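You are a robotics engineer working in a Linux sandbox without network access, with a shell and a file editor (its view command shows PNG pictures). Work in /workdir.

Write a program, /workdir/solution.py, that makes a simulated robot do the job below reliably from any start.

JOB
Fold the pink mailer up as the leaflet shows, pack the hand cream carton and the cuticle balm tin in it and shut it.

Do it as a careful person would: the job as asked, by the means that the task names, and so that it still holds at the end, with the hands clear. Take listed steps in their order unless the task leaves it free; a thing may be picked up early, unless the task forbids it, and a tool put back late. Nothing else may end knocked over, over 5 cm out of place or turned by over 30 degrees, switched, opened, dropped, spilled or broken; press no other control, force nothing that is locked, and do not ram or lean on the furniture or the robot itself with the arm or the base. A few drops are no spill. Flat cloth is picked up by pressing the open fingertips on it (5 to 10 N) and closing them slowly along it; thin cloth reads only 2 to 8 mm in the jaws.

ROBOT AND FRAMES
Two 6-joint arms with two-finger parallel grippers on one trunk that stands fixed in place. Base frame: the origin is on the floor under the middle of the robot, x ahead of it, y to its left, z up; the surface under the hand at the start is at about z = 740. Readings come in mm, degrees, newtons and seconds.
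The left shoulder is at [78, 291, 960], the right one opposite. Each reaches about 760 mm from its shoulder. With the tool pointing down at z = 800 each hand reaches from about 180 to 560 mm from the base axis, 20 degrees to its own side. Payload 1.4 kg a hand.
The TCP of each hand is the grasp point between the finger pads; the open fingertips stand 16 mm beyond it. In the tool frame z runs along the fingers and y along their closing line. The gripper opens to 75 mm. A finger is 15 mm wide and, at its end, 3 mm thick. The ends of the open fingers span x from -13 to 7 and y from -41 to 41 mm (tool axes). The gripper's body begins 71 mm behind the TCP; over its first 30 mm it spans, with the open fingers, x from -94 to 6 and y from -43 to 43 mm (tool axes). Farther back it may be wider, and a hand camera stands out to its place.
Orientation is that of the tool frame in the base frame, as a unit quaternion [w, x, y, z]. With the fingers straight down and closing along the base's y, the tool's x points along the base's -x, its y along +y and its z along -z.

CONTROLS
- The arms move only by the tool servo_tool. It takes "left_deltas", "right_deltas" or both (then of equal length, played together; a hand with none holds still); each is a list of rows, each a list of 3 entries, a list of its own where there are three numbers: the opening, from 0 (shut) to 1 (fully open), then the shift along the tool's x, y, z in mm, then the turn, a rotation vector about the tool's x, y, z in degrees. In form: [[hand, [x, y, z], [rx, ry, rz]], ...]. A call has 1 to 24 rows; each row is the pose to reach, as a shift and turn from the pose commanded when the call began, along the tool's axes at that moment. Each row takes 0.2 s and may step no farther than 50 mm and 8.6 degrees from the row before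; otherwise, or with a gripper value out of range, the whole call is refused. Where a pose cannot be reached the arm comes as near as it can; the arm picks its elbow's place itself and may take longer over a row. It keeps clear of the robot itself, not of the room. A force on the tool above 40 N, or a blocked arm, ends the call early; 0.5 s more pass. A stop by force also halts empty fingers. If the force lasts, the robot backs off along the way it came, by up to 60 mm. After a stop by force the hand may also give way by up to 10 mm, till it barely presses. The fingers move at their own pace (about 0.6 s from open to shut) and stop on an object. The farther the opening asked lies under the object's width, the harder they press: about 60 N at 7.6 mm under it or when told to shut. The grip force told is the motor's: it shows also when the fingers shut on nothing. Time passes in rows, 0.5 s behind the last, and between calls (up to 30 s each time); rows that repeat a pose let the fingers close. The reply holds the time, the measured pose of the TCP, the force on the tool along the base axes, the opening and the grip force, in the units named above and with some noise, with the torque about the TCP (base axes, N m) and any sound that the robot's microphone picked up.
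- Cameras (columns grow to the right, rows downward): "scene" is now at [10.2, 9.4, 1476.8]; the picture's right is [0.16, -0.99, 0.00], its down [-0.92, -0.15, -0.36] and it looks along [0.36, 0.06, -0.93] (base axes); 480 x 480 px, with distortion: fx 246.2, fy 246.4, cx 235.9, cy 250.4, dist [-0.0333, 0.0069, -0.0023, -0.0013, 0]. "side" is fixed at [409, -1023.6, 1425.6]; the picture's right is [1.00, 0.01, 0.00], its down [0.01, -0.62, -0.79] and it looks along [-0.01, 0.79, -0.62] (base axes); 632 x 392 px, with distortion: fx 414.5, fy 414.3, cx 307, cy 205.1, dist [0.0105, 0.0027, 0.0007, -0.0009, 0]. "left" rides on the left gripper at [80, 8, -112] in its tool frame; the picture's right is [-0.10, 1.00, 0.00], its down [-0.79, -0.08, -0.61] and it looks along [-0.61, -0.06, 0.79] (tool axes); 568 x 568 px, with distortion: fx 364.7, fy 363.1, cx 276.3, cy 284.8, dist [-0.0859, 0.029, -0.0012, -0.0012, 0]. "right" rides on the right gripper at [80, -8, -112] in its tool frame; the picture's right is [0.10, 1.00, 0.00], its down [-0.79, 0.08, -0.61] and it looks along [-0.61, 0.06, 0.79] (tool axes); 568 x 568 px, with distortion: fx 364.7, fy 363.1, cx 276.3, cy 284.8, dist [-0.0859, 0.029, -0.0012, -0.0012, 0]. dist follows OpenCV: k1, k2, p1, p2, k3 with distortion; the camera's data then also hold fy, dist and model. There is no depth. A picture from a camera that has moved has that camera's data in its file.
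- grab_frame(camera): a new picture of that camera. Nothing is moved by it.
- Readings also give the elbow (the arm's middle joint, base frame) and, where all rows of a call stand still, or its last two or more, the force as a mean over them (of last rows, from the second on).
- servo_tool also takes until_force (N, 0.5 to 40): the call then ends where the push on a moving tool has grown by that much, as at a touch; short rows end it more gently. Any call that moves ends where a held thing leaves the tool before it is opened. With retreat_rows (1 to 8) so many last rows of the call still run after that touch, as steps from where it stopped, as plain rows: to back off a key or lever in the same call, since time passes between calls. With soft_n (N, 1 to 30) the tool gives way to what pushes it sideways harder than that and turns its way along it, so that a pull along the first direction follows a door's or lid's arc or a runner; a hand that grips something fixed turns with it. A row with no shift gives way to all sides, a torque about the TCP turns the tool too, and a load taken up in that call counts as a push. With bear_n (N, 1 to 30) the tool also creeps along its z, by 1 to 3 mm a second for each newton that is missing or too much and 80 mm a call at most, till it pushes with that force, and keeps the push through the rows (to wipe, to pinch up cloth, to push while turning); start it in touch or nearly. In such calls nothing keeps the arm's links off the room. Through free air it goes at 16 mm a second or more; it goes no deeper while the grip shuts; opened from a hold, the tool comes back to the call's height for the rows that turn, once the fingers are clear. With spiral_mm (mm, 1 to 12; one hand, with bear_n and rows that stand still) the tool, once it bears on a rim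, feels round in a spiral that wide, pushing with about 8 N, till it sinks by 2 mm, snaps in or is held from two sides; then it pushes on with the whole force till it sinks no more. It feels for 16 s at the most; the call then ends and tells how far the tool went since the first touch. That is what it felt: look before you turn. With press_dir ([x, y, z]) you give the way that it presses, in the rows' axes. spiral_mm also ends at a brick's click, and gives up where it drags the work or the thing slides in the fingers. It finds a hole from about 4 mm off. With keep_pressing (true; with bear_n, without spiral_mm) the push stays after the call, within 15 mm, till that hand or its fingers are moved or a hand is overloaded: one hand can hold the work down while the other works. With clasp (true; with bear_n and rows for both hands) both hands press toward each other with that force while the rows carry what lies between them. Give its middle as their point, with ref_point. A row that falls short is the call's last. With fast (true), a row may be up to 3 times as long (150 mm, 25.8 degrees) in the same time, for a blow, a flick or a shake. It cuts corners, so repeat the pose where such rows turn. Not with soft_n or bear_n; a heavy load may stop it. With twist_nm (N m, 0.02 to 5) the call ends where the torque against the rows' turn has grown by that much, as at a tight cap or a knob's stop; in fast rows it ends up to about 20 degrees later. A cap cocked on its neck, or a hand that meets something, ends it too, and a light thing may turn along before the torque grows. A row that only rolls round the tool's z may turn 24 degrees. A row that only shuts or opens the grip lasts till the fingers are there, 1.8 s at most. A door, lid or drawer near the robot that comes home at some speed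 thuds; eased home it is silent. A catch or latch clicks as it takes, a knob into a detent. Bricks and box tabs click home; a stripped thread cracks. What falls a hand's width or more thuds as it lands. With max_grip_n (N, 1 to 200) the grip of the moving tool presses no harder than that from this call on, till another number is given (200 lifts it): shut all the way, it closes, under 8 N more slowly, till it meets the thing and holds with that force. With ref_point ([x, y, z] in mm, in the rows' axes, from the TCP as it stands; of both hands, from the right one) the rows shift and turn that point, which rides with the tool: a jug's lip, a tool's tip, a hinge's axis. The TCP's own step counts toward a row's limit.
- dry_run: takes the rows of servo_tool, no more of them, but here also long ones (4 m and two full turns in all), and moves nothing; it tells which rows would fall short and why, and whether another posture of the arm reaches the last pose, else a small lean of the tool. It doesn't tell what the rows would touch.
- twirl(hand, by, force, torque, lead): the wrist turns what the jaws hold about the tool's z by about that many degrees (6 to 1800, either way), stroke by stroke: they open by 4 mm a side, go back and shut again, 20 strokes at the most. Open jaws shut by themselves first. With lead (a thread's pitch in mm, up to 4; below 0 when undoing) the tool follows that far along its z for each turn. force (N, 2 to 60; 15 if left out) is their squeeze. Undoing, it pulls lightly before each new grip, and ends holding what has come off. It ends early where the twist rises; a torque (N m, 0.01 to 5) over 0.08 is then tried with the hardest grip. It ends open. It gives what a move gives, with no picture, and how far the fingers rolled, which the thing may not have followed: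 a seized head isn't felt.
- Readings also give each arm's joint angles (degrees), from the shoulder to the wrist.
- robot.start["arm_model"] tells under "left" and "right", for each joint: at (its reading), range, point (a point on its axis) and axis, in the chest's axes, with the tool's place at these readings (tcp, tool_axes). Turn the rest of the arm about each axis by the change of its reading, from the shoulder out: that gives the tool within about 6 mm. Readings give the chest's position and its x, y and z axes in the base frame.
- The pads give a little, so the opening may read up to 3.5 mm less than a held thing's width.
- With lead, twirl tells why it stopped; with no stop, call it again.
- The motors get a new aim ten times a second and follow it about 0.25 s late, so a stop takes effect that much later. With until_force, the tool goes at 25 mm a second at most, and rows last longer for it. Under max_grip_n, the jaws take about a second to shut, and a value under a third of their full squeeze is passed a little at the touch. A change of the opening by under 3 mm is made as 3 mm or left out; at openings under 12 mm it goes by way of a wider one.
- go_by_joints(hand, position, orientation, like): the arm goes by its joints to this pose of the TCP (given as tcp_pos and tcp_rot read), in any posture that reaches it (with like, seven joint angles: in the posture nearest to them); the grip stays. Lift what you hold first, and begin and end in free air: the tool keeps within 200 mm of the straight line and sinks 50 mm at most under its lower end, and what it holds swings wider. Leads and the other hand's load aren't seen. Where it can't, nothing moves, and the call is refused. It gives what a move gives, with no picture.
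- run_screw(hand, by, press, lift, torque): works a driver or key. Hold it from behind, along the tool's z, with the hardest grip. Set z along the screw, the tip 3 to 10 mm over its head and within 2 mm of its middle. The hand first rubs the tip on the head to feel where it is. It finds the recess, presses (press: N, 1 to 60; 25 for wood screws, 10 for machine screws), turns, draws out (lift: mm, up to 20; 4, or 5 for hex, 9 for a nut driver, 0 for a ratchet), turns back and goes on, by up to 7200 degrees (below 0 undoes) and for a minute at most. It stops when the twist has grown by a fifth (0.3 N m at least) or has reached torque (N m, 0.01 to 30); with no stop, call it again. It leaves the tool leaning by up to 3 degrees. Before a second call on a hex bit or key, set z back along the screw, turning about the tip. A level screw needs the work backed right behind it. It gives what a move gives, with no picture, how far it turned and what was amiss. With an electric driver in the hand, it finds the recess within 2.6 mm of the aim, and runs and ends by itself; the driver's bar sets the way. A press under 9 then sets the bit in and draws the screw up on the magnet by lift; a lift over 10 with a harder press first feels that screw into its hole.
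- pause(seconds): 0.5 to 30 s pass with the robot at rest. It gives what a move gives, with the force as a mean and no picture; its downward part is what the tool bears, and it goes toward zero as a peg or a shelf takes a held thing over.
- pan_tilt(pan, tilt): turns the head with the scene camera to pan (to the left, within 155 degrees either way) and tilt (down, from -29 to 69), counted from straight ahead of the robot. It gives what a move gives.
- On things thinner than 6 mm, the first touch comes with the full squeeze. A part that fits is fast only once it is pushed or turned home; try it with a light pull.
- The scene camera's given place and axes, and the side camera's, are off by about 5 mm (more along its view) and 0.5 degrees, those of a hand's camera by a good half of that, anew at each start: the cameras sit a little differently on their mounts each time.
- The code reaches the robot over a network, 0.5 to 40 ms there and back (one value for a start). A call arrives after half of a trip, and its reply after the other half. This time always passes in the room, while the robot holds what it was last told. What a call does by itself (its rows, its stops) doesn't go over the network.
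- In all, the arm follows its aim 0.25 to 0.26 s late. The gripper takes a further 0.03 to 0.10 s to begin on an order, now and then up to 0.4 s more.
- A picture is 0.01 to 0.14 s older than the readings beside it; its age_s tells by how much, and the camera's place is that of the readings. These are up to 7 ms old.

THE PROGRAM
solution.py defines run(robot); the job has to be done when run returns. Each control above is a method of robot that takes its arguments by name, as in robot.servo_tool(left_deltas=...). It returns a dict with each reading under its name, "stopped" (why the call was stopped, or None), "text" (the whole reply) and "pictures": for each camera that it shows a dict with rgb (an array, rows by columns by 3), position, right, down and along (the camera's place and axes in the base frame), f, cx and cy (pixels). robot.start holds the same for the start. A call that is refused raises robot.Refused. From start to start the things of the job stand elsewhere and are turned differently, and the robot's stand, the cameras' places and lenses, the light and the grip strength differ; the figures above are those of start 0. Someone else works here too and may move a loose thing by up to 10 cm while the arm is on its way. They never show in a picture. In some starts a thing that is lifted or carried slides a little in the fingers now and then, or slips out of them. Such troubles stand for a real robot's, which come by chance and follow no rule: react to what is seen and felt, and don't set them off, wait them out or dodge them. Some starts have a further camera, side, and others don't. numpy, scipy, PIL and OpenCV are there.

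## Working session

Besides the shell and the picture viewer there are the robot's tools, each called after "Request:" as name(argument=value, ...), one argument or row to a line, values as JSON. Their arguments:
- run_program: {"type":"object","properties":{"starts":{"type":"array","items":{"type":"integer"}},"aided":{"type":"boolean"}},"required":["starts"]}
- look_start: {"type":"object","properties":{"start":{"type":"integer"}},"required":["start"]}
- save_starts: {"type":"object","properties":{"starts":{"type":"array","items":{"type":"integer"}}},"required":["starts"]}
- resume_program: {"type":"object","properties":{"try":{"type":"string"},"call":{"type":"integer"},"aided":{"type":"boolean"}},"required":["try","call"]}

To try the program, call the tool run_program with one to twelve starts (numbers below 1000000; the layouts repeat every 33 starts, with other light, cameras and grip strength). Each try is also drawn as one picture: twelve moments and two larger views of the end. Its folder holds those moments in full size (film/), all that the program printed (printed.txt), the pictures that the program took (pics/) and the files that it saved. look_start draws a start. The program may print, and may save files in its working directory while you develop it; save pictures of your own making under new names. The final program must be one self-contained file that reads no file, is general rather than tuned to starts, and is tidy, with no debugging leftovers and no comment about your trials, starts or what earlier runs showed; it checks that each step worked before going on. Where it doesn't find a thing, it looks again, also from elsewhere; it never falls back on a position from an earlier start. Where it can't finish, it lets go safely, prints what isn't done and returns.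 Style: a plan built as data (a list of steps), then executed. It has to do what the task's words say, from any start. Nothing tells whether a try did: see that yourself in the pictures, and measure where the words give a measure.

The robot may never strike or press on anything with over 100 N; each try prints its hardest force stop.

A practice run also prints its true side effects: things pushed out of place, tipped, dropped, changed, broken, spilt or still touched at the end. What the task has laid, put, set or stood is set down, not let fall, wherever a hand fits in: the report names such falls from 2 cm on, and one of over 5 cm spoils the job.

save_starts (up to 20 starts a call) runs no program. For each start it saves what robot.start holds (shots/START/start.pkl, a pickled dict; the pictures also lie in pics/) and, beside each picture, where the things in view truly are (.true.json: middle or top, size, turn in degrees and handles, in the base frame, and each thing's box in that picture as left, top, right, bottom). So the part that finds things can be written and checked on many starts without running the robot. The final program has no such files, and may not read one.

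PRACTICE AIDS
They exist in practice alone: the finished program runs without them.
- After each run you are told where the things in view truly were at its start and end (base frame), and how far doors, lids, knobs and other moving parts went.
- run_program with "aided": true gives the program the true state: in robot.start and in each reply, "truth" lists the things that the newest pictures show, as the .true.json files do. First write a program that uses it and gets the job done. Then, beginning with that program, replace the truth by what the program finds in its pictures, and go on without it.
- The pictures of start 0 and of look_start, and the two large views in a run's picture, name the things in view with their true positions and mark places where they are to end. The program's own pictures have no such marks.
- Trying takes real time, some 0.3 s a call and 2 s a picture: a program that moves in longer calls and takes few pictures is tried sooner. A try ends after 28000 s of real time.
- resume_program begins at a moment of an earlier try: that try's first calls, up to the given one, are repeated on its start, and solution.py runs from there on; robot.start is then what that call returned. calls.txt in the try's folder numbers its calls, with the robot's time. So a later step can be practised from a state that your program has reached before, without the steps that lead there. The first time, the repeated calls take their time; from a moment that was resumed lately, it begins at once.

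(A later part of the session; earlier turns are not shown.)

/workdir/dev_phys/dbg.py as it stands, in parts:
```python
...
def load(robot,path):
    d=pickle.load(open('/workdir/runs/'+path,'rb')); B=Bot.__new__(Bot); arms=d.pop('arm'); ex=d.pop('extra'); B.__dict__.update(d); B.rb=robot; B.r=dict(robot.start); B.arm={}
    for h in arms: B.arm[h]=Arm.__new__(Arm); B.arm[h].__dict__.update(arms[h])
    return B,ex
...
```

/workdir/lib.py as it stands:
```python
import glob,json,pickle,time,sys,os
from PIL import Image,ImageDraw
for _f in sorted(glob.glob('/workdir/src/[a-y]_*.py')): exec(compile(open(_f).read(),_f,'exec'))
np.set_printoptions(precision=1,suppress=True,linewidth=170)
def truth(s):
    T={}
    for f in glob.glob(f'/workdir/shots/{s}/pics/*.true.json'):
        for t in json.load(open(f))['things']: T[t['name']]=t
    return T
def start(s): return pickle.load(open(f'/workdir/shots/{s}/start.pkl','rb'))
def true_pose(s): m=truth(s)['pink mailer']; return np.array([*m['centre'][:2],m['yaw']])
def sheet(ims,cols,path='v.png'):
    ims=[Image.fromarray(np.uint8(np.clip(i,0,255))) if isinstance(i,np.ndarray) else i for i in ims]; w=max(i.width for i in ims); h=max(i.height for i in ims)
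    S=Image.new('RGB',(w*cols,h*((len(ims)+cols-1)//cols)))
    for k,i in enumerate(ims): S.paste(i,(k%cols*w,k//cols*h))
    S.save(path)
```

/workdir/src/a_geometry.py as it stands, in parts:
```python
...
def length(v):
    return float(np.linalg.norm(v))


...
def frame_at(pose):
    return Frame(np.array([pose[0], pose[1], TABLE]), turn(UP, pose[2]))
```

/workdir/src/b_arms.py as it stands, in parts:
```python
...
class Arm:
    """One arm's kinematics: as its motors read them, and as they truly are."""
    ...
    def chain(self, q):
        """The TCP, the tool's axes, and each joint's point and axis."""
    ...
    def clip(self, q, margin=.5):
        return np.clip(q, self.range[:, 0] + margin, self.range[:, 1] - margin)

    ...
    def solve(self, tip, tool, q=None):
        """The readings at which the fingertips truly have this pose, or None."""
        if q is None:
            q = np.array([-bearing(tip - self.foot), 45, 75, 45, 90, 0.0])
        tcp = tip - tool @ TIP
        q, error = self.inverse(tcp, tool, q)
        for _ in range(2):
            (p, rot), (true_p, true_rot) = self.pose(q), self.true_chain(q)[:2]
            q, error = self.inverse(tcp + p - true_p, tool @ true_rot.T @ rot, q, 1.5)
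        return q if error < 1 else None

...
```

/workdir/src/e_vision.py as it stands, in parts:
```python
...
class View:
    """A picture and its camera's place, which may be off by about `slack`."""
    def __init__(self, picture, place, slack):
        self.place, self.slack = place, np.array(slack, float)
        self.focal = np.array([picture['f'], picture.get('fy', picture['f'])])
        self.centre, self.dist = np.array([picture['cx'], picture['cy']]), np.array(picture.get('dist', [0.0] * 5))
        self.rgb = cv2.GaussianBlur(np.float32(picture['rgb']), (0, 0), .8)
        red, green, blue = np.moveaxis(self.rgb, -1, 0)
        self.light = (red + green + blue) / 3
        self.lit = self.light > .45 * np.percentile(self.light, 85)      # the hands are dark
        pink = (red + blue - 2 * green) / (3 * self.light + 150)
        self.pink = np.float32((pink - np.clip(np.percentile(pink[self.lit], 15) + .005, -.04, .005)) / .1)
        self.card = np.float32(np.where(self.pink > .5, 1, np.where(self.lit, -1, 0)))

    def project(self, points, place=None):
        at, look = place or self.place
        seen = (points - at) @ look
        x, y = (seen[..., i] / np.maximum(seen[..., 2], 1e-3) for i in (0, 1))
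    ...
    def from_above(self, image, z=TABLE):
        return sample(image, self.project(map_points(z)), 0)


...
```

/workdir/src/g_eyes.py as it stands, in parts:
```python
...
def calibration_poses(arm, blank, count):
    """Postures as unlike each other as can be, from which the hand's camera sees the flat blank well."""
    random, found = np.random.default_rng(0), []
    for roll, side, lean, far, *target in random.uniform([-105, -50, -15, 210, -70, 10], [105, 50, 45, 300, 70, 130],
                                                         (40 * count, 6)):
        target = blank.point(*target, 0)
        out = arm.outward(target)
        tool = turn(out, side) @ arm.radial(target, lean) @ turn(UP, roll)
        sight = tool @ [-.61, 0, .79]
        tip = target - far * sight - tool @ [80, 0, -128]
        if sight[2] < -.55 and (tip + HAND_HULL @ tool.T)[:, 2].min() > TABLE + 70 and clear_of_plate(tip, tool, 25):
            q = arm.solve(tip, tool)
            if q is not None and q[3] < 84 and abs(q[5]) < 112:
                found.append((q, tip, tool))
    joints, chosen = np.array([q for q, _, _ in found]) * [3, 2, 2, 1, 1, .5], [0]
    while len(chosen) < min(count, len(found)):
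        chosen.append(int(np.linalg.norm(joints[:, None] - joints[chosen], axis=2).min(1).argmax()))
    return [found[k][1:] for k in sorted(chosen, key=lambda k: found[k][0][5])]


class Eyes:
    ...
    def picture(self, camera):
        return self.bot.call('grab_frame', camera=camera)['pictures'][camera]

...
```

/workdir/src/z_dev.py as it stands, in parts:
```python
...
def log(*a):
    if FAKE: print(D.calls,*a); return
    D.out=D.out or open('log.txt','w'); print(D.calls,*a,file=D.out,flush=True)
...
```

Request:
run_program(
  starts=[0,3,7,13,27,28],
  aided=true,
)

```text
start 0: the program ran to its end; ended at 108 s after 76 calls; force stops 0; side effects: none; picture: runs/058_start0/film.png
truly, at the start (base frame, mm): pink mailer middle [294.0, 53.0, 741.0], turned -39.0 degrees; hand cream carton middle [205.0, 356.0, 750.0], turned -161.0 degrees; pink mailer inside top [297.0, 56.0, 743.0], turned -39.0 degrees; cuticle balm tin middle [430.0, -261.0, 749.0], turned 11.0 degrees; pink mailer right front ear middle [330.0, -86.0, 741.0], turned to -0.0 degrees (shut 90.0, open 0.0); pink mailer right outer wall middle [392.0, -25.0, 741.0], turned to -0.0 degrees (shut 90.0, open 0.0); pink mailer right wall top middle [419.0, -46.0, 741.0], turned to 0.0 degrees (shut 90.0, open 0.0); pink mailer front wall middle [239.0, -15.0, 741.0], turned to 0.0 degrees (shut 90.0, open 0.0); pink mailer right inner wall middle [446.0, -68.0, 741.0], turned to 0.0 degrees (shut 90.0, open 0.0); pink mailer left back ear middle [259.0, 193.0, 741.0], turned to 0.0 degrees (shut 90.0, open 0.0); pink mailer back wall middle [349.0, 122.0, 741.0], turned to -0.0 degrees (shut 90.0, open 0.0); pink mailer left outer wall middle [197.0, 131.0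, 741.0], turned to -0.0 degrees (shut 90.0, open 0.0); pink mailer left lid wing middle [321.0, 256.0, 741.0], turned to 0.0 degrees (shut 90.0, open 0.0); pink mailer lid middle [403.0, 190.0, 741.0], turned to -0.0 degrees (shut 90.0, open 0.0); pink mailer left wall top middle [169.0, 153.0, 741.0], turned to -0.0 degrees (shut 90.0, open 0.0); pink mailer right back ear middle [438.0, 49.0, 741.0], turned to 0.0 degrees (shut 90.0, open 0.0)
truly, at the end (base frame, mm): pink mailer middle [294.0, 53.0, 741.0], turned -39.0 degrees; hand cream carton middle [205.0, 356.0, 750.0], turned -161.0 degrees; pink mailer inside top [297.0, 56.0, 743.0], turned -39.0 degrees; cuticle balm tin middle [430.0, -261.0, 749.0], turned 11.0 degrees; pink mailer left lid wing middle [321.0, 256.0, 741.0], turned to 0.0 degrees (shut 90.0, open 0.0); pink mailer tuck flap middle [455.0, 254.0, 741.0], turned to -0.0 degrees (shut 90.0, open 0.0); pink mailer left back ear middle [259.0, 193.0, 741.0], turned to 0.0 degrees (shut 90.0, open 0.0); pink mailer lid middle [403.0, 190.0, 741.0], turned to -0.0 degrees (shut 90.0, open 0.0); leaflet middle [663.0, -494.0, 873.0], turned -95.0 degrees; pink mailer left inner wall middle [143.0, 175.0, 741.0], turned to 0.0 degrees (shut 90.0, open 0.0); pink mailer left wall top middle [169.0, 153.0, 741.0], turned to -0.0 degrees (shut 90.0, open 0.0); pink mailer back wall middle [349.0, 122.0, 741.0], turned to -0.0 degrees (shut 90.0, open 0.0)
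truly, parts that move: pink mailer right front ear turns from 90 (shut) to 0 (open) degrees: -0 at the start, -0 to -0 on the way, -0 at the end; pink mailer right outer wall turns from 90 (shut) to 0 (open) degrees: -0 at the start, -0 to -0 on the way, -0 at the end; pink mailer right wall top turns from 90 (shut) to 0 (open) degrees: 0 at the start, 0 to 0 on the way, 0 at the end; pink mailer front wall turns from 90 (shut) to 0 (open) degrees: 0 at the start, 0 to 0 on the way, 0 at the end; pink mailer right inner wall turns from 90 (shut) to 0 (open) degrees: 0 at the start, 0 to 0 on the way, 0 at the end; pink mailer left back ear turns from 90 (shut) to 0 (open) degrees: 0 at the start, 0 to 0 on the way, 0 at the end; pink mailer back wall turns from 90 (shut) to 0 (open) degrees: -0 at the start, -0 to -0 on the way, -0 at the end; pink mailer left outer wall turns from 90 (shut) to 0 (open) degrees: -0 at the start, -0 to -0 on the way, -0 at the end
offset [ 3.9 -4.5 -0.8] 28 96.5

start 3: the program ran to its end; ended at 109 s after 76 calls; force stops 0; side effects: none; picture: runs/058_start3/film.png
truly, at the start (base frame, mm): pink mailer middle [443.0, 228.0, 741.0], turned -180.0 degrees; hand cream carton middle [482.0, 438.0, 750.0], turned -85.0 degrees; pink mailer inside top [443.0, 224.0, 743.0], turned -180.0 degrees; cuticle balm tin middle [474.0, -143.0, 749.0], turned 23.0 degrees; pink mailer right front ear middle [328.0, 314.0, 741.0], turned to -0.0 degrees (shut 90.0, open 0.0); pink mailer right inner wall middle [249.0, 227.0, 741.0], turned to -0.0 degrees (shut 90.0, open 0.0); pink mailer right wall top middle [283.0, 228.0, 741.0], turned to -0.0 degrees (shut 90.0, open 0.0); pink mailer right outer wall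 middle [318.0, 228.0, 741.0], turned to -0.0 degrees (shut 90.0, open 0.0); pink mailer tuck flap middle [444.0, -29.0, 741.0], turned to -0.0 degrees (shut 90.0, open 0.0); pink mailer front wall middle [443.0, 316.0, 741.0], turned to 0.0 degrees (shut 90.0, open 0.0)
truly, at the end (base frame, mm): pink mailer middle [443.0, 228.0, 741.0], turned -180.0 degrees; hand cream carton middle [482.0, 438.0, 750.0], turned -85.0 degrees; pink mailer inside top [443.0, 224.0, 743.0], turned -180.0 degrees; cuticle balm tin middle [474.0, -143.0, 749.0], turned 23.0 degrees; pink mailer right front ear middle [328.0, 314.0, 741.0], turned to -0.0 degrees (shut 90.0, open 0.0); pink mailer front wall middle [443.0, 316.0, 741.0], turned to 0.0 degrees (shut 90.0, open 0.0); pink mailer right wall top middle [283.0, 228.0, 741.0], turned to -0.0 degrees (shut 90.0, open 0.0); pink mailer right inner wall middle [249.0, 227.0, 741.0], turned to -0.0 degrees (shut 90.0, open 0.0); pink mailer right outer wall middle [318.0, 228.0, 741.0], turned to -0.0 degrees (shut 90.0, open 0.0); pink mailer left front ear middle [558.0, 315.0, 741.0], turned to -0.0 degrees (shut 90.0, open 0.0)
truly, parts that move: pink mailer right front ear turns from 90 (shut) to 0 (open) degrees: -0 at the start, -0 to -0 on the way, -0 at the end; pink mailer right inner wall turns from 90 (shut) to 0 (open) degrees: -0 at the start, -0 to -0 on the way, -0 at the end; pink mailer right wall top turns from 90 (shut) to 0 (open) degrees: -0 at the start, -0 to -0 on the way, -0 at the end; pink mailer right outer wall turns from 90 (shut) to 0 (open) degrees: -0 at the start, -0 to -0 on the way, -0 at the end; pink mailer tuck flap turns from 90 (shut) to 0 (open) degrees: -0 at the start, -0 to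 -0 on the way, -0 at the end; pink mailer front wall turns from 90 (shut) to 0 (open) degrees: 0 at the start, 0 to 0 on the way, 0 at the end; pink mailer left front ear turns from 90 (shut) to 0 (open) degrees: -0 at the start, -0 to -0 on the way, -0 at the end; pink mailer left outer wall turns from 90 (shut) to 0 (open) degrees: -0 at the start, -0 to -0 on the way, -0 at the end
offset [9.2 0.4 0.9] 28 95.9

start 7: the program ran to its end; ended at 111 s after 75 calls; force stops 0; side effects: none; picture: runs/058_start7/film.png
truly, at the start (base frame, mm): pink mailer middle [459.0, -76.0, 741.0], turned 25.0 degrees; hand cream carton middle [701.0, 196.0, 750.0], turned 177.0 degrees; pink mailer inside top [457.0, -72.0, 743.0], turned 25.0 degrees; cuticle balm tin middle [585.0, -236.0, 749.0], turned -21.0 degrees; pink mailer tuck flap middle [349.0, 156.0, 741.0], turned to -0.0 degrees (shut 90.0, open 0.0); pink mailer left front ear middle [392.0, -204.0, 741.0], turned to -0.0 degrees (shut 90.0, open 0.0); pink mailer right lid wing middle [479.0, 127.0, 741.0], turned to 0.0 degrees (shut 90.0, open 0.0); pink mailer left inner wall middle [284.0, -159.0, 741.0], turned to -0.0 degrees (shut 90.0, open 0.0)
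truly, at the end (base frame, mm): pink mailer middle [459.0, -76.0, 741.0], turned 25.0 degrees; hand cream carton middle [701.0, 196.0, 750.0], turned 177.0 degrees; pink mailer inside top [457.0, -72.0, 743.0], turned 25.0 degrees; cuticle balm tin middle [585.0, -236.0, 749.0], turned -21.0 degrees; pink mailer left front ear middle [392.0, -204.0, 741.0], turned to -0.0 degrees (shut 90.0, open 0.0); pink mailer left inner wall middle [284.0, -159.0, 741.0], turned to -0.0 degrees (shut 90.0, open 0.0); pink mailer tuck flap middle [349.0, 156.0, 741.0], turned to -0.0 degrees (shut 90.0, open 0.0)
truly, parts that move: pink mailer tuck flap turns from 90 (shut) to 0 (open) degrees: -0 at the start, -0 to -0 on the way, -0 at the end; pink mailer left front ear turns from 90 (shut) to 0 (open) degrees: -0 at the start, -0 to -0 on the way, -0 at the end; pink mailer right lid wing turns from 90 (shut) to 0 (open) degrees: 0 at the start, 0 to 0 on the way, 0 at the end; pink mailer left inner wall turns from 90 (shut) to 0 (open) degrees: -0 at the start, -0 to -0 on the way, -0 at the end; pink mailer lid turns from 90 (shut) to 0 (open) degrees: -0 at the start, -0 to -0 on the way, -0 at the end; pink mailer right back ear turns from 90 (shut) to 0 (open) degrees: 0 at the start, 0 to 0 on the way, 0 at the end; pink mailer back wall turns from 90 (shut) to 0 (open) degrees: -0 at the start, -0 to -0 on the way, -0 at the end; pink mailer left lid wing turns from 90 (shut) to 0 (open) degrees: 0 at the start, 0 to 0 on the way, 0 at the end
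offset [8.8 0.4 0.6] 28 92.7

start 13: the program ran to its end; ended at 109 s after 76 calls; force stops 0; side effects: none; picture: runs/058_start13/film.png
truly, at the start (base frame, mm): pink mailer middle [467.0, -183.0, 741.0], turned -35.0 degrees; hand cream carton middle [367.0, 36.0, 750.0], turned 55.0 degrees; pink mailer inside top [469.0, -179.0, 743.0], turned -35.0 degrees; cuticle balm tin middle [499.0, -423.0, 749.0], turned 26.0 degrees; pink mailer left inner wall middle [308.0, -71.0, 741.0], turned to 0.0 degrees (shut 90.0, open 0.0); pink mailer left wall top middle [336.0, -91.0, 741.0], turned to 0.0 degrees (shut 90.0, open 0.0); pink mailer left back ear middle [422.0, -46.0, 741.0], turned to 0.0 degrees (shut 90.0, open 0.0); pink mailer left outer wall middle [364.0, -111.0, 741.0], turned to -0.0 degrees (shut 90.0, open 0.0); pink mailer left lid wing middle [481.0, 21.0, 741.0], turned to 0.0 degrees (shut 90.0, open 0.0); pink mailer left front ear middle [323.0, -188.0, 741.0], turned to -0.0 degrees (shut 90.0, open 0.0); pink mailer back wall middle [517.0, -110.0, 741.0], turned to -0.0 degrees (shut 90.0, open 0.0); pink mailer lid middle [567.0, -40.0, 741.0], turned to -0.0 degrees (shut 90.0, open 0.0); pink mailer front wall middle [416.0, -254.0, 741.0], turned to 0.0 degrees (shut 90.0, open 0.0); pink mailer tuck flap middle [614.0, 28.0, 741.0], turned to -0.0 degrees (shut 90.0, open 0.0); pink mailer right back ear middle [611.0, -178.0, 741.0], turned to 0.0 degrees (shut 90.0, open 0.0)
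truly, at the end (base frame, mm): pink mailer middle [467.0, -183.0, 741.0], turned -35.0 degrees; hand cream carton middle [367.0, 36.0, 750.0], turned 55.0 degrees; pink mailer inside top [469.0, -179.0, 743.0], turned -35.0 degrees; cuticle balm tin middle [499.0, -423.0, 749.0], turned 26.0 degrees; pink mailer front wall middle [416.0, -254.0, 741.0], turned to 0.0 degrees (shut 90.0, open 0.0); pink mailer right front ear middle [511.0, -320.0, 741.0], turned to -0.0 degrees (shut 90.0, open 0.0); pink mailer left front ear middle [323.0, -188.0, 741.0], turned to -0.0 degrees (shut 90.0, open 0.0)
truly, parts that move: pink mailer left inner wall turns from 90 (shut) to 0 (open) degrees: 0 at the start, 0 to 0 on the way, 0 at the end; pink mailer left wall top turns from 90 (shut) to 0 (open) degrees: 0 at the start, 0 to 0 on the way, 0 at the end; pink mailer left back ear turns from 90 (shut) to 0 (open) degrees: 0 at the start, 0 to 0 on the way, 0 at the end; pink mailer left outer wall turns from 90 (shut) to 0 (open) degrees: -0 at the start, -0 to -0 on the way, -0 at the end; pink mailer left lid wing turns from 90 (shut) to 0 (open) degrees: 0 at the start, 0 to 0 on the way, 0 at the end; pink mailer left front ear turns from 90 (shut) to 0 (open) degrees: -0 at the start, -0 to -0 on the way, -0 at the end; pink mailer back wall turns from 90 (shut) to 0 (open) degrees: -0 at the start, -0 to -0 on the way, -0 at the end; pink mailer lid turns from 90 (shut) to 0 (open) degrees: -0 at the start, -0 to -0 on the way, -0 at the end
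offset [3.3 1.6 0.2] 28 94.6

start 27: the program ran to its end; ended at 113 s after 76 calls; force stops 0; side effects: none; picture: runs/058_start27/film.png
truly, at the start (base frame, mm): pink mailer middle [511.0, -17.0, 741.0], turned 42.0 degrees; hand cream carton middle [706.0, 242.0, 750.0], turned -108.0 degrees; pink mailer inside top [509.0, -14.0, 743.0], turned 42.0 degrees; cuticle balm tin middle [648.0, -320.0, 749.0], turned -41.0 degrees; pink mailer tuck flap middle [341.0, 176.0, 741.0], turned to -0.0 degrees (shut 90.0, open 0.0); pink mailer right lid wing middle [474.0, 184.0, 741.0], turned to 0.0 degrees (shut 90.0, open 0.0); pink mailer left inner wall middle [366.0, -146.0, 741.0], turned to 0.0 degrees (shut 90.0, open 0.0); pink mailer lid middle [396.0, 114.0, 741.0], turned to -0.0 degrees (shut 90.0, open 0.0)
truly, at the end (base frame, mm): pink mailer middle [511.0, -17.0, 741.0], turned 42.0 degrees; hand cream carton middle [706.0, 242.0, 750.0], turned -108.0 degrees; pink mailer inside top [509.0, -14.0, 743.0], turned 42.0 degrees; cuticle balm tin middle [648.0, -320.0, 749.0], turned -41.0 degrees; pink mailer tuck flap middle [341.0, 176.0, 741.0], turned to -0.0 degrees (shut 90.0, open 0.0)
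truly, parts that move: pink mailer tuck flap turns from 90 (shut) to 0 (open) degrees: -0 at the start, -0 to -0 on the way, -0 at the end; pink mailer right lid wing turns from 90 (shut) to 0 (open) degrees: 0 at the start, 0 to 0 on the way, 0 at the end; pink mailer left inner wall turns from 90 (shut) to 0 (open) degrees: 0 at the start, 0 to 0 on the way, 0 at the end; pink mailer lid turns from 90 (shut) to 0 (open) degrees: -0 at the start, -0 to -0 on the way, -0 at the end; pink mailer right back ear turns from 90 (shut) to 0 (open) degrees: 0 at the start, 0 to 0 on the way, 0 at the end; pink mailer right wall top turns from 90 (shut) to 0 (open) degrees: 0 at the start, 0 to 0 on the way, 0 at the end; pink mailer right inner wall turns from 90 (shut) to 0 (open) degrees: 0 at the start, 0 to 0 on the way, 0 at the end; pink mailer right outer wall turns from 90 (shut) to 0 (open) degrees: -0 at the start, -0 to -0 on the way, -0 at the end
offset [ 0.  -8.5 -1.5] 28 94.3

start 28: the program crashed; ended at 69 s after 45 calls; force stops 0; side effects: none; picture: runs/058_start28/film.png
truly, at the start (base frame, mm): pink mailer middle [454.0, 17.0, 741.0], turned -60.0 degrees; hand cream carton middle [680.0, 358.0, 750.0], turned -60.0 degrees; pink mailer inside top [458.0, 19.0, 743.0], turned -60.0 degrees; cuticle balm tin middle [566.0, -309.0, 749.0], turned -163.0 degrees; pink mailer front wall middle [378.0, -27.0, 741.0], turned to 0.0 degrees (shut 90.0, open 0.0); pink mailer right front ear middle [437.0, -126.0, 741.0], turned to -0.0 degrees (shut 90.0, open 0.0); pink mailer left front ear middle [322.0, 73.0, 741.0], turned to -0.0 degrees (shut 90.0, open 0.0); pink mailer right outer wall middle [517.0, -91.0, 741.0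], turned to -0.0 degrees (shut 90.0, open 0.0); pink mailer right wall top middle [534.0, -121.0, 741.0], turned to 0.0 degrees (shut 90.0, open 0.0); pink mailer left outer wall middle [392.0, 125.0, 741.0], turned to -0.0 degrees (shut 90.0, open 0.0); pink mailer left inner wall middle [357.0, 185.0, 741.0], turned to 0.0 degrees (shut 90.0, open 0.0); pink mailer right inner wall middle [551.0, -151.0, 741.0], turned to 0.0 degrees (shut 90.0, open 0.0); pink mailer left wall top middle [374.0, 156.0, 741.0], turned to 0.0 degrees (shut 90.0, open 0.0); pink mailer back wall middle [530.0, 61.0, 741.0], turned to -0.0 degrees (shut 90.0, open 0.0); pink mailer right back ear middle [587.0, -39.0, 741.0], turned to 0.0 degrees (shut 90.0, open 0.0); pink mailer left back ear middle [472.0, 160.0, 741.0], turned to 0.0 degrees (shut 90.0, open 0.0)
truly, at the end (base frame, mm): pink mailer middle [454.0, 16.0, 741.0], turned -60.0 degrees; hand cream carton middle [680.0, 358.0, 750.0], turned -60.0 degrees; pink mailer inside top [457.0, 18.0, 743.0], turned -60.0 degrees; cuticle balm tin middle [566.0, -309.0, 749.0], turned -163.0 degrees; pink mailer right outer wall middle [516.0, -93.0, 742.0], turned to 0.0 degrees (shut 90.0, open 0.0); pink mailer right wall top middle [534.0, -123.0, 742.0], turned to -0.0 degrees (shut 90.0, open 0.0); pink mailer right back ear middle [586.0, -41.0, 742.0], turned to 0.0 degrees (shut 90.0, open 0.0); pink mailer right front ear middle [436.0, -127.0, 742.0], turned to 0.0 degrees (shut 90.0, open 0.0); pink mailer right inner wall middle [551.0, -153.0, 742.0], turned to -0.0 degrees (shut 90.0, open 0.0); pink mailer back wall middle [530.0, 60.0, 741.0], turned to 0.0 degrees (shut 90.0, open 0.0); pink mailer front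 wall middle [378.0, -28.0, 742.0], turned to 0.1 degrees (shut 90.0, open 0.0); pink mailer right lid wing middle [658.0, 12.0, 741.0], turned to 0.0 degrees (shut 90.0, open 0.0); pink mailer lid middle [605.0, 103.0, 741.0], turned to -0.0 degrees (shut 90.0, open 0.0); pink mailer left outer wall middle [391.0, 124.0, 742.0], turned to 0.0 degrees (shut 90.0, open 0.0); pink mailer left back ear middle [472.0, 159.0, 742.0], turned to 0.0 degrees (shut 90.0, open 0.0); pink mailer left front ear middle [321.0, 72.0, 742.0], turned to -0.0 degrees (shut 90.0, open 0.0)
truly, parts that move: pink mailer front wall turns from 90 (shut) to 0 (open) degrees: 0 at the start, 0 to 0.1 on the way, 0.1 at the end; pink mailer right front ear turns from 90 (shut) to 0 (open) degrees: -0 at the start, -0 to -0 on the way, 0 at the end; pink mailer left front ear turns from 90 (shut) to 0 (open) degrees: -0 at the start, -0 to -0 on the way, -0 at the end; pink mailer right outer wall turns from 90 (shut) to 0 (open) degrees: -0 at the start, -0 to -0 on the way, 0 at the end; pink mailer right wall top turns from 90 (shut) to 0 (open) degrees: 0 at the start, 0 to 0 on the way, -0 at the end; pink mailer left outer wall turns from 90 (shut) to 0 (open) degrees: -0 at the start, -0 to -0 on the way, 0 at the end; pink mailer left inner wall turns from 90 (shut) to 0 (open) degrees: 0 at the start, 0 to 0 on the way, 0 at the end; pink mailer right inner wall turns from 90 (shut) to 0 (open) degrees: 0 at the start, 0 to 0 on the way, -0 at the end
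Traceback (most recent call last):
  File "solution.py", line 877, in run
    bot=Bot(robot); eyes=Eyes(bot); eyes.calibrate(); v=eyes.view('scene'); d=eyes.state[:3]-true_pose_now(); d[2]=wrap(d[2]); D.off=d
                                    ~~~~~~~~~~~~~~^^
  File "solution.py", line 826, in calibrate
    self.bot.move({hand: [Way(tip, tool, free=True)]}, step=45)
    ~~~~~~~~~~~~~^^^^^^^^^^^^^^^^^^^^^^^^^^^^^^^^^^^^^^^^^^^^^^
  File "solution.py", line 332, in move
    self.send(rows, **({} if grip is None else {'max_grip_n': grip}))
    ~~~~~~~~~^^^^^^^^^^^^^^^^^^^^^^^^^^^^^^^^^^^^^^^^^^^^^^^^^^^^^^^^
  File "solution.py", line 386, in send
    raise Trouble(reply['stopped'])
<run_path>.Trouble: stopped in row 6 (right hand): the arm was blocked; the commanded pose is now the measured one
```

```bash
cd /workdir; cut -c1-200 runs/058_start28/log.txt | tail -n 18; for s in 0 3 7 13 27; do tail -n 4 runs/058_start$s/log.txt | cut -c1-150; done
```

```text
10 left [  6.  22. 123.   4.  75. -94.] pred err [-2.5 -2.3  0.4] [ 0.4 -0.5  0. ]
12 left [ 25.  11. 142. -14.  98. -79.] pred err [-2.2 -0.6  0.1] [ 0.3 -0.3  0.4]
14 left [ 41.  79.  19.  77. 123. -65.] pred err [ 5.6 -3.6  5.2] [-1.  -1.   0.3]
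16 left [ 25.  60.  53.  72.  97. -57.] pred err [-5.9  0.9 -0.8] [0.5 0.4 0.1]
18 left [ 12.  37.  91.  45.  73. -31.] pred err [-1.6  0.4  0.5] [-0.   0.4 -0.1]
20 left [ 49.  33.  99.  31. 115. -16.] pred err [-0.7 -0.4  0.7] [-0.1  0.2  0.1]
22 left [-4. 62. 59. 76. 44.  6.] pred err [ 0.8 -0.5 -0.1] [-0.   0.2 -0.1]
24 left [  0.  28. 128.  -7.  42.  66.] pred err [-0.8 -0.4  0.8] [-0.1 -0.1  0. ]
26 left [28. 40. 86. 42. 82. 83.] pred err [-1.2 -0.4 -0.7] [ 0.1  0.1 -0.1]
28 left [17. 65. 42. 77. 79. 85.] pred err [ 2.7 -2.2  0.2] [ 0.4 -0.1  0.2]
30 left [ 27.  37. 114. -15.  74.  97.] pred err [ 0.8 -0.4  1.4] [-0.2 -0.   0. ]
32 left [ 32.  52.  58.  60.  93. 111.] pred err [-1.   2.  -0.8] [-0.   0.2 -0.1]
36 right [  30.   36.   92.   25.   97. -101.] pred err [-7.3  4.3  6.3] [ 4.7 -4.1 -0.5]
38 right [ 37.  37. 113. -17. 104. -95.] pred err [-5.5 -0.8  2.6] [ 0.1 -0.3 -0.3]
40 right [ 34.  51.  65.  44.  92. -76.] pred err [ 1.5  0.8 -0.9] [ 0.2  0.2 -0.1]
42 right [ 59.  46.  94.   0. 134. -70.] pred err [-0.9  0.2  2.7] [ 0.2 -0.5  0.1]
44 right MISSED
45   !! ['stopped in row 6 (right hand): the arm was blocked; the commanded pose is now the measured one']
66 offset [ 3.9 -4.5 -0.8] scene shift [ 3.7 -0.2 -6.4]
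67   !! ["left hand out of reach, approached as far as the arm can: row 6 (row 6: the arm would meet the robot's body; short by 23.0 mm and 2.0 degree
69   !! ["left hand out of reach, approached as far as the arm can: row 1 (row 1: the arm would meet the robot's body; short by 19.0 mm and 5.0 degree
71   !! ['left hand out of reach, approached as far as the arm can: row 8 (row 8: joint 4 at its end (1 is at the shoulder); short by 42.0 mm and 4.0 
58 right [ 55.  45.  83.  25. 102.  95.] pred err [ 0.1 -0.4  0.4] [-0.2 -0.1 -0.3]
60 right [ 38.  42.  83.  29.  69. 111.] pred err [-0.3 -0.5  1. ] [-0.1  0.1  0. ]
62 right [ 51.  37. 103.   3.  70. 111.] pred err [-1.9  0.2  0.1] [ 0.1 -0.6 -0.1]
66 offset [9.2 0.4 0.9] scene shift [ 9.6  0.7 -9.6]
58 right [ 19.  47.  80.  45.  59. 100.] pred err [-1.9  0.3 -0.9] [ 0.  -0.2  0.1]
60 right [ 38.  10. 131.  13.  67. 107.] pred err [-1.   1.6 -0.5] [-0.3 -0.1  0.1]
62 right [ 19.   7. 156. -20.  47. 112.] pred err [-0.6  0.7  0.4] [-0.1 -0.   0. ]
65 offset [8.8 0.4 0.6] scene shift [13.7 -0.  -9.9]
59 right [30. 30. 94. 51. 91. 90.] pred err [-0.3 -0.5 -0.2] [0.  0.2 0.1]
61 right [ 47.  19. 127.   6. 107.  98.] pred err [ 0.5 -1.3  0.6] [0.3 0.1 0. ]
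63 right [  8.  12. 142. -13.  71. 107.] pred err [ 0.8 -1.8  0.4] [0.2 0.1 0.1]
66 offset [3.3 1.6 0.2] scene shift [ 6.7 -0.3 -7.1]
58 right [58. 40. 80. 54. 96. 88.] pred err [ 0.1 -0.3 -1.6] [-0.3  0.  -0.2]
60 right [ 26.  73.  30.  65.  59. 103.] pred err [2.  0.1 5.3] [ 0.7 -1.   0.1]
62 right [ 32.  31. 112.  -6.  69. 111.] pred err [-6.  -4.3 -8.9] [-0.9  1.5  0. ]
66 offset [ 0.  -8.5 -1.5] scene shift [ 3.7 -2.1 -7.1]
```

View /workdir/runs/058_start28/film.png

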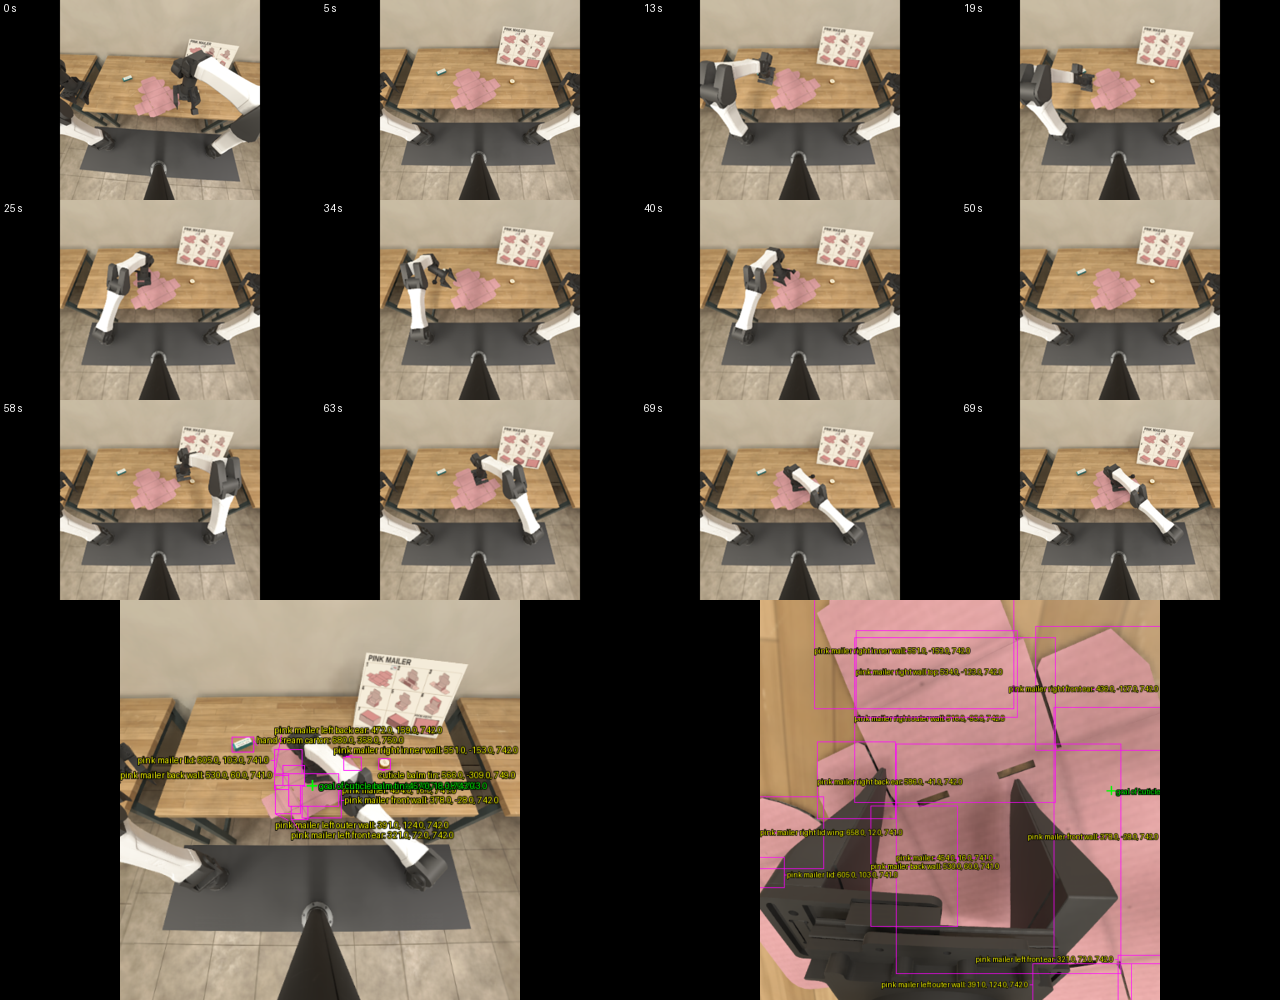

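```bash
cd /workdir; cat > /tmp/t.py <<'E'
exec(open('/workdir/lib.py').read())
st=start(28); a=Arm(st,'right'); v=None
for p in calibration_poses(a,frame_at(true_pose(28)+[4,0,0]),14)[2:8]: print(a.solve(*p),p[0])
for q2 in (0,5,10,15,20,25,30,40):
    P=a.chain(np.array([0,70,q2,70,90,0.]))[2]; print(q2,length(P[3]-P[1]))
E
python3 /tmp/t.py; ls runs/058_start28/pics | tail -n 4; cat runs/058_start28/pics/*right.json | tr '}' '\n' | cut -c1-140 | tail -n 3; sed -n 40,46p runs/058_start28/calls.txt
```

```text
[ 57.2  46.6  92.3   6.5 135.3 -72. ] [465.6  34.8 842.7]
[ 55.3  74.6  29.7  80.2 139.2 -58.4] [471.5   9.4 862. ]
[ 38.4  76.5  21.3  73.2 111.2 -49.2] [537.1 -46.  811.1]
[ 54.8  56.5  65.5  40.8 127.8 -18.8] [447.5  35.7 811.2]
[ 21.4  30.5 104.1  30.7  64.3  17.1] [385.8 -76.2 820.8]
[ 44.9  28.5 115.9  -2.4  81.9  78.7] [352.1  85.9 822.5]
0 512.4494536679006
5 514.659983083286
10 515.8913398309651
15 516.1411762922677
20 515.4090161507322
25 513.6962552832476
30 511.0061591486676
40 502.7163307020791
050_right.json
050_right.png
052_right.json
052_right.png
{"position": [538.1, -124.4, 945.7], "right": [-0.8548, -0.3922, -0.3398], "down": [-0.5183, 0.6117, 0.5977], "along": [-0.0266, 0.687, -0.7
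{"position": [377.6, -15.6, 946.0], "right": [-0.4813, -0.4568, -0.7481], "down": [-0.7307, 0.6806, 0.0546], "along": [0.4842, 0.5729, -0.66
{"position": [408.3, 55.2, 980.2], "right": [-0.6539, -0.4784, -0.5861], "down": [-0.6042, 0.7964, 0.0241], "along": [0.4553, 0.3699, -0.809
40 62.8 s grab_frame
41 65.2 s servo_tool
42 65.2 s grab_frame
43 66.7 s servo_tool
44 66.7 s grab_frame
45 69.1 s servo_tool
```

```bash
cd /workdir; sed -i 's/        return q if error < 1 else None/        return q if error < 1 and q[2] > 30 else None          # the elbow is never stretched out/' src/b_arms.py; sed -i 's/if q is not None and q\[3\] < 84 and abs(q\[5\]) < 112:/if q is not None and q[2] > 45 and q[3] < 84 and abs(q[5]) < 112:/' src/g_eyes.py
cat >> lib.py <<'E'
def kept(path):
    k=pickle.load(open(path,'rb')); V=[]
    for p,place,slack in k['views']: p=dict(p); p['rgb']=cv2.imdecode(p['rgb'],1); v=View(p,place,slack); v.picture=p; V.append(v)
    k['views']=V; return k
E
cat > /tmp/t.py <<'E'
exec(open('/workdir/lib.py').read())
ims=[]
for s in (0,3,7,13,27):
    v=kept(glob.glob(f'runs/058_start{s}/k*scene.pkl')[0])['views'][0]; ims.append(v.from_above(v.rgb)[::-1,::-1])
sheet(ims,3); ims=[]
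for s in (3,7,27):
    for f in sorted(glob.glob(f'runs/058_start{s}/k*t.pkl')): ims.append(cv2.resize(kept(f)['views'][0].picture['rgb'],None,fx=.55,fy=.55,interpolation=cv2.INTER_AREA))
sheet(ims,4,'v2.png')
E
python3 /tmp/t.py
```

```text
(no output)
```

View /workdir/v.png

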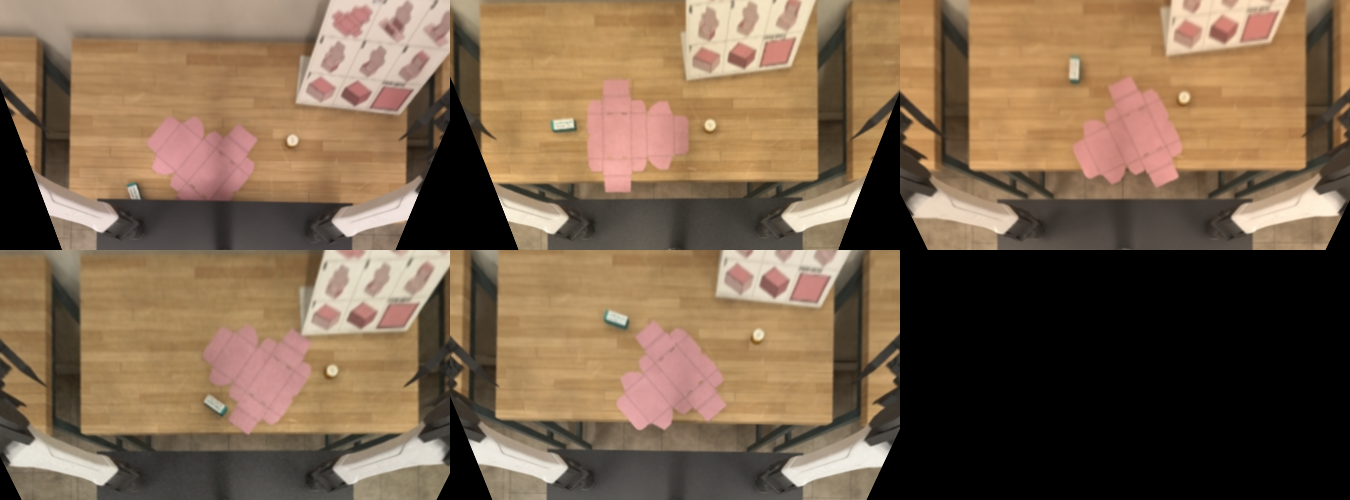

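View /workdir/v2.png

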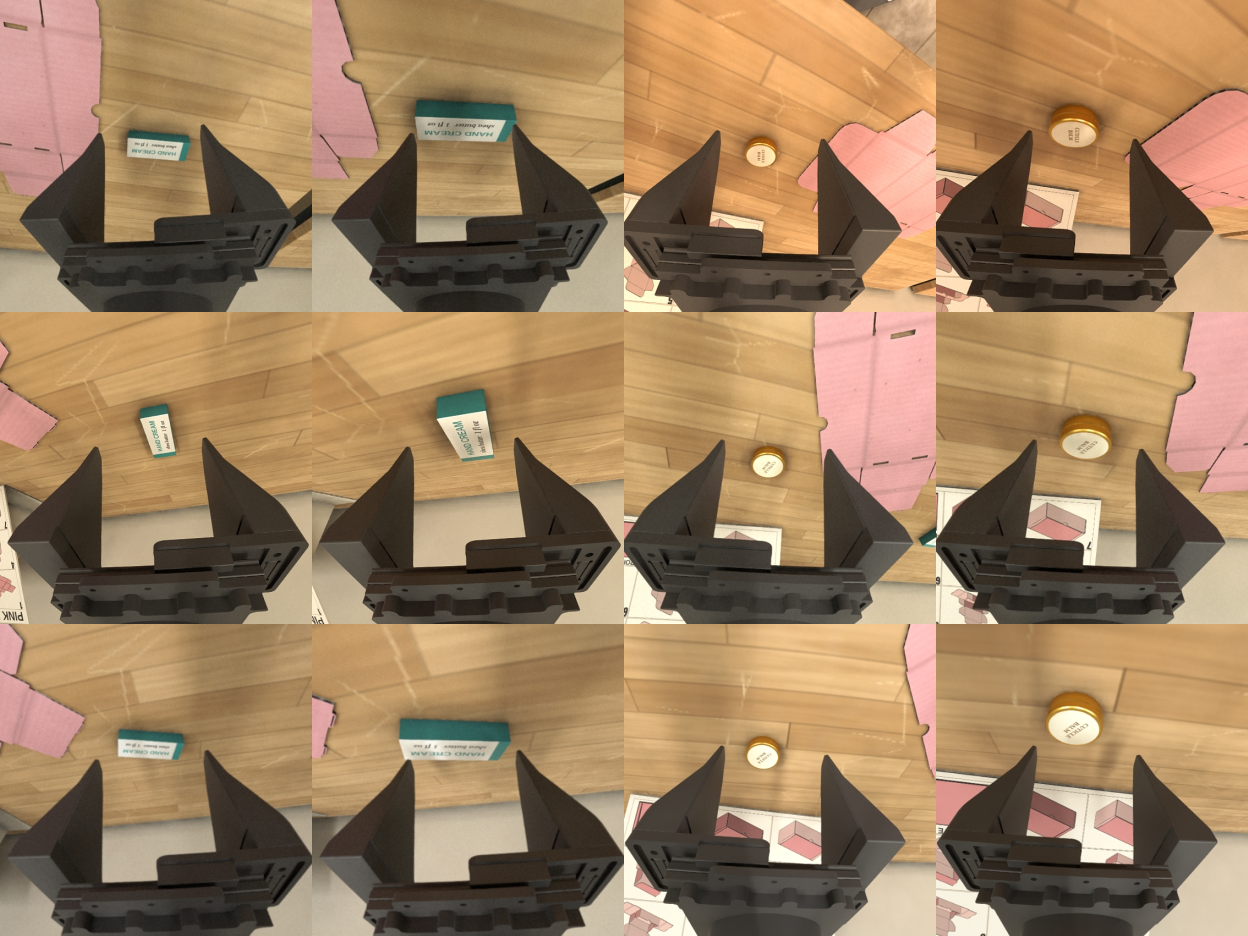

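```bash
cd /workdir; python3 - <<'E'
p='/workdir/src/e_vision.py'; s=open(p).read()
s=s.replace("""        self.card = np.float32(np.where(self.pink > .5, 1, np.where(self.lit, -1, 0)))
""","""        self.card = np.float32(np.where(self.pink > .5, 1, np.where(self.lit, -1, 0)))
        warmth = np.log((red + 20) / (blue + 20))
        self.cool = np.float32(np.percentile(warmth[self.lit & (self.pink < .5)], 80) - warmth)     # 0 on the bench
        self.teal = np.float32(np.clip(np.log((green + 20) / (red + 20)) / .25, 0, 1))
""")
open(p,'w').write(s)
E
cat > /tmp/t.py <<'E'
exec(open('/workdir/lib.py').read())
ims=[]
def f(v): return np.dstack([np.clip(-v.cool*400,0,255),np.clip(v.cool*500,0,255)*v.lit*(v.pink<.5),v.teal*255])
for s in (0,3,27):
    v=kept(glob.glob(f'runs/058_start{s}/k*scene.pkl')[0])['views'][0]; ims.append(v.from_above(np.float32(f(v)))[::-1,::-1])
for s,i in ((3,1),(3,3),(27,2),(0,2),(13,0),(13,2)):
    ims.append(f(kept(sorted(glob.glob(f'runs/058_start{s}/k*t.pkl'))[i])['views'][0])[130:380,60:510])
sheet(ims,3)
E
python3 /tmp/t.py
```

```text
(no output)
```

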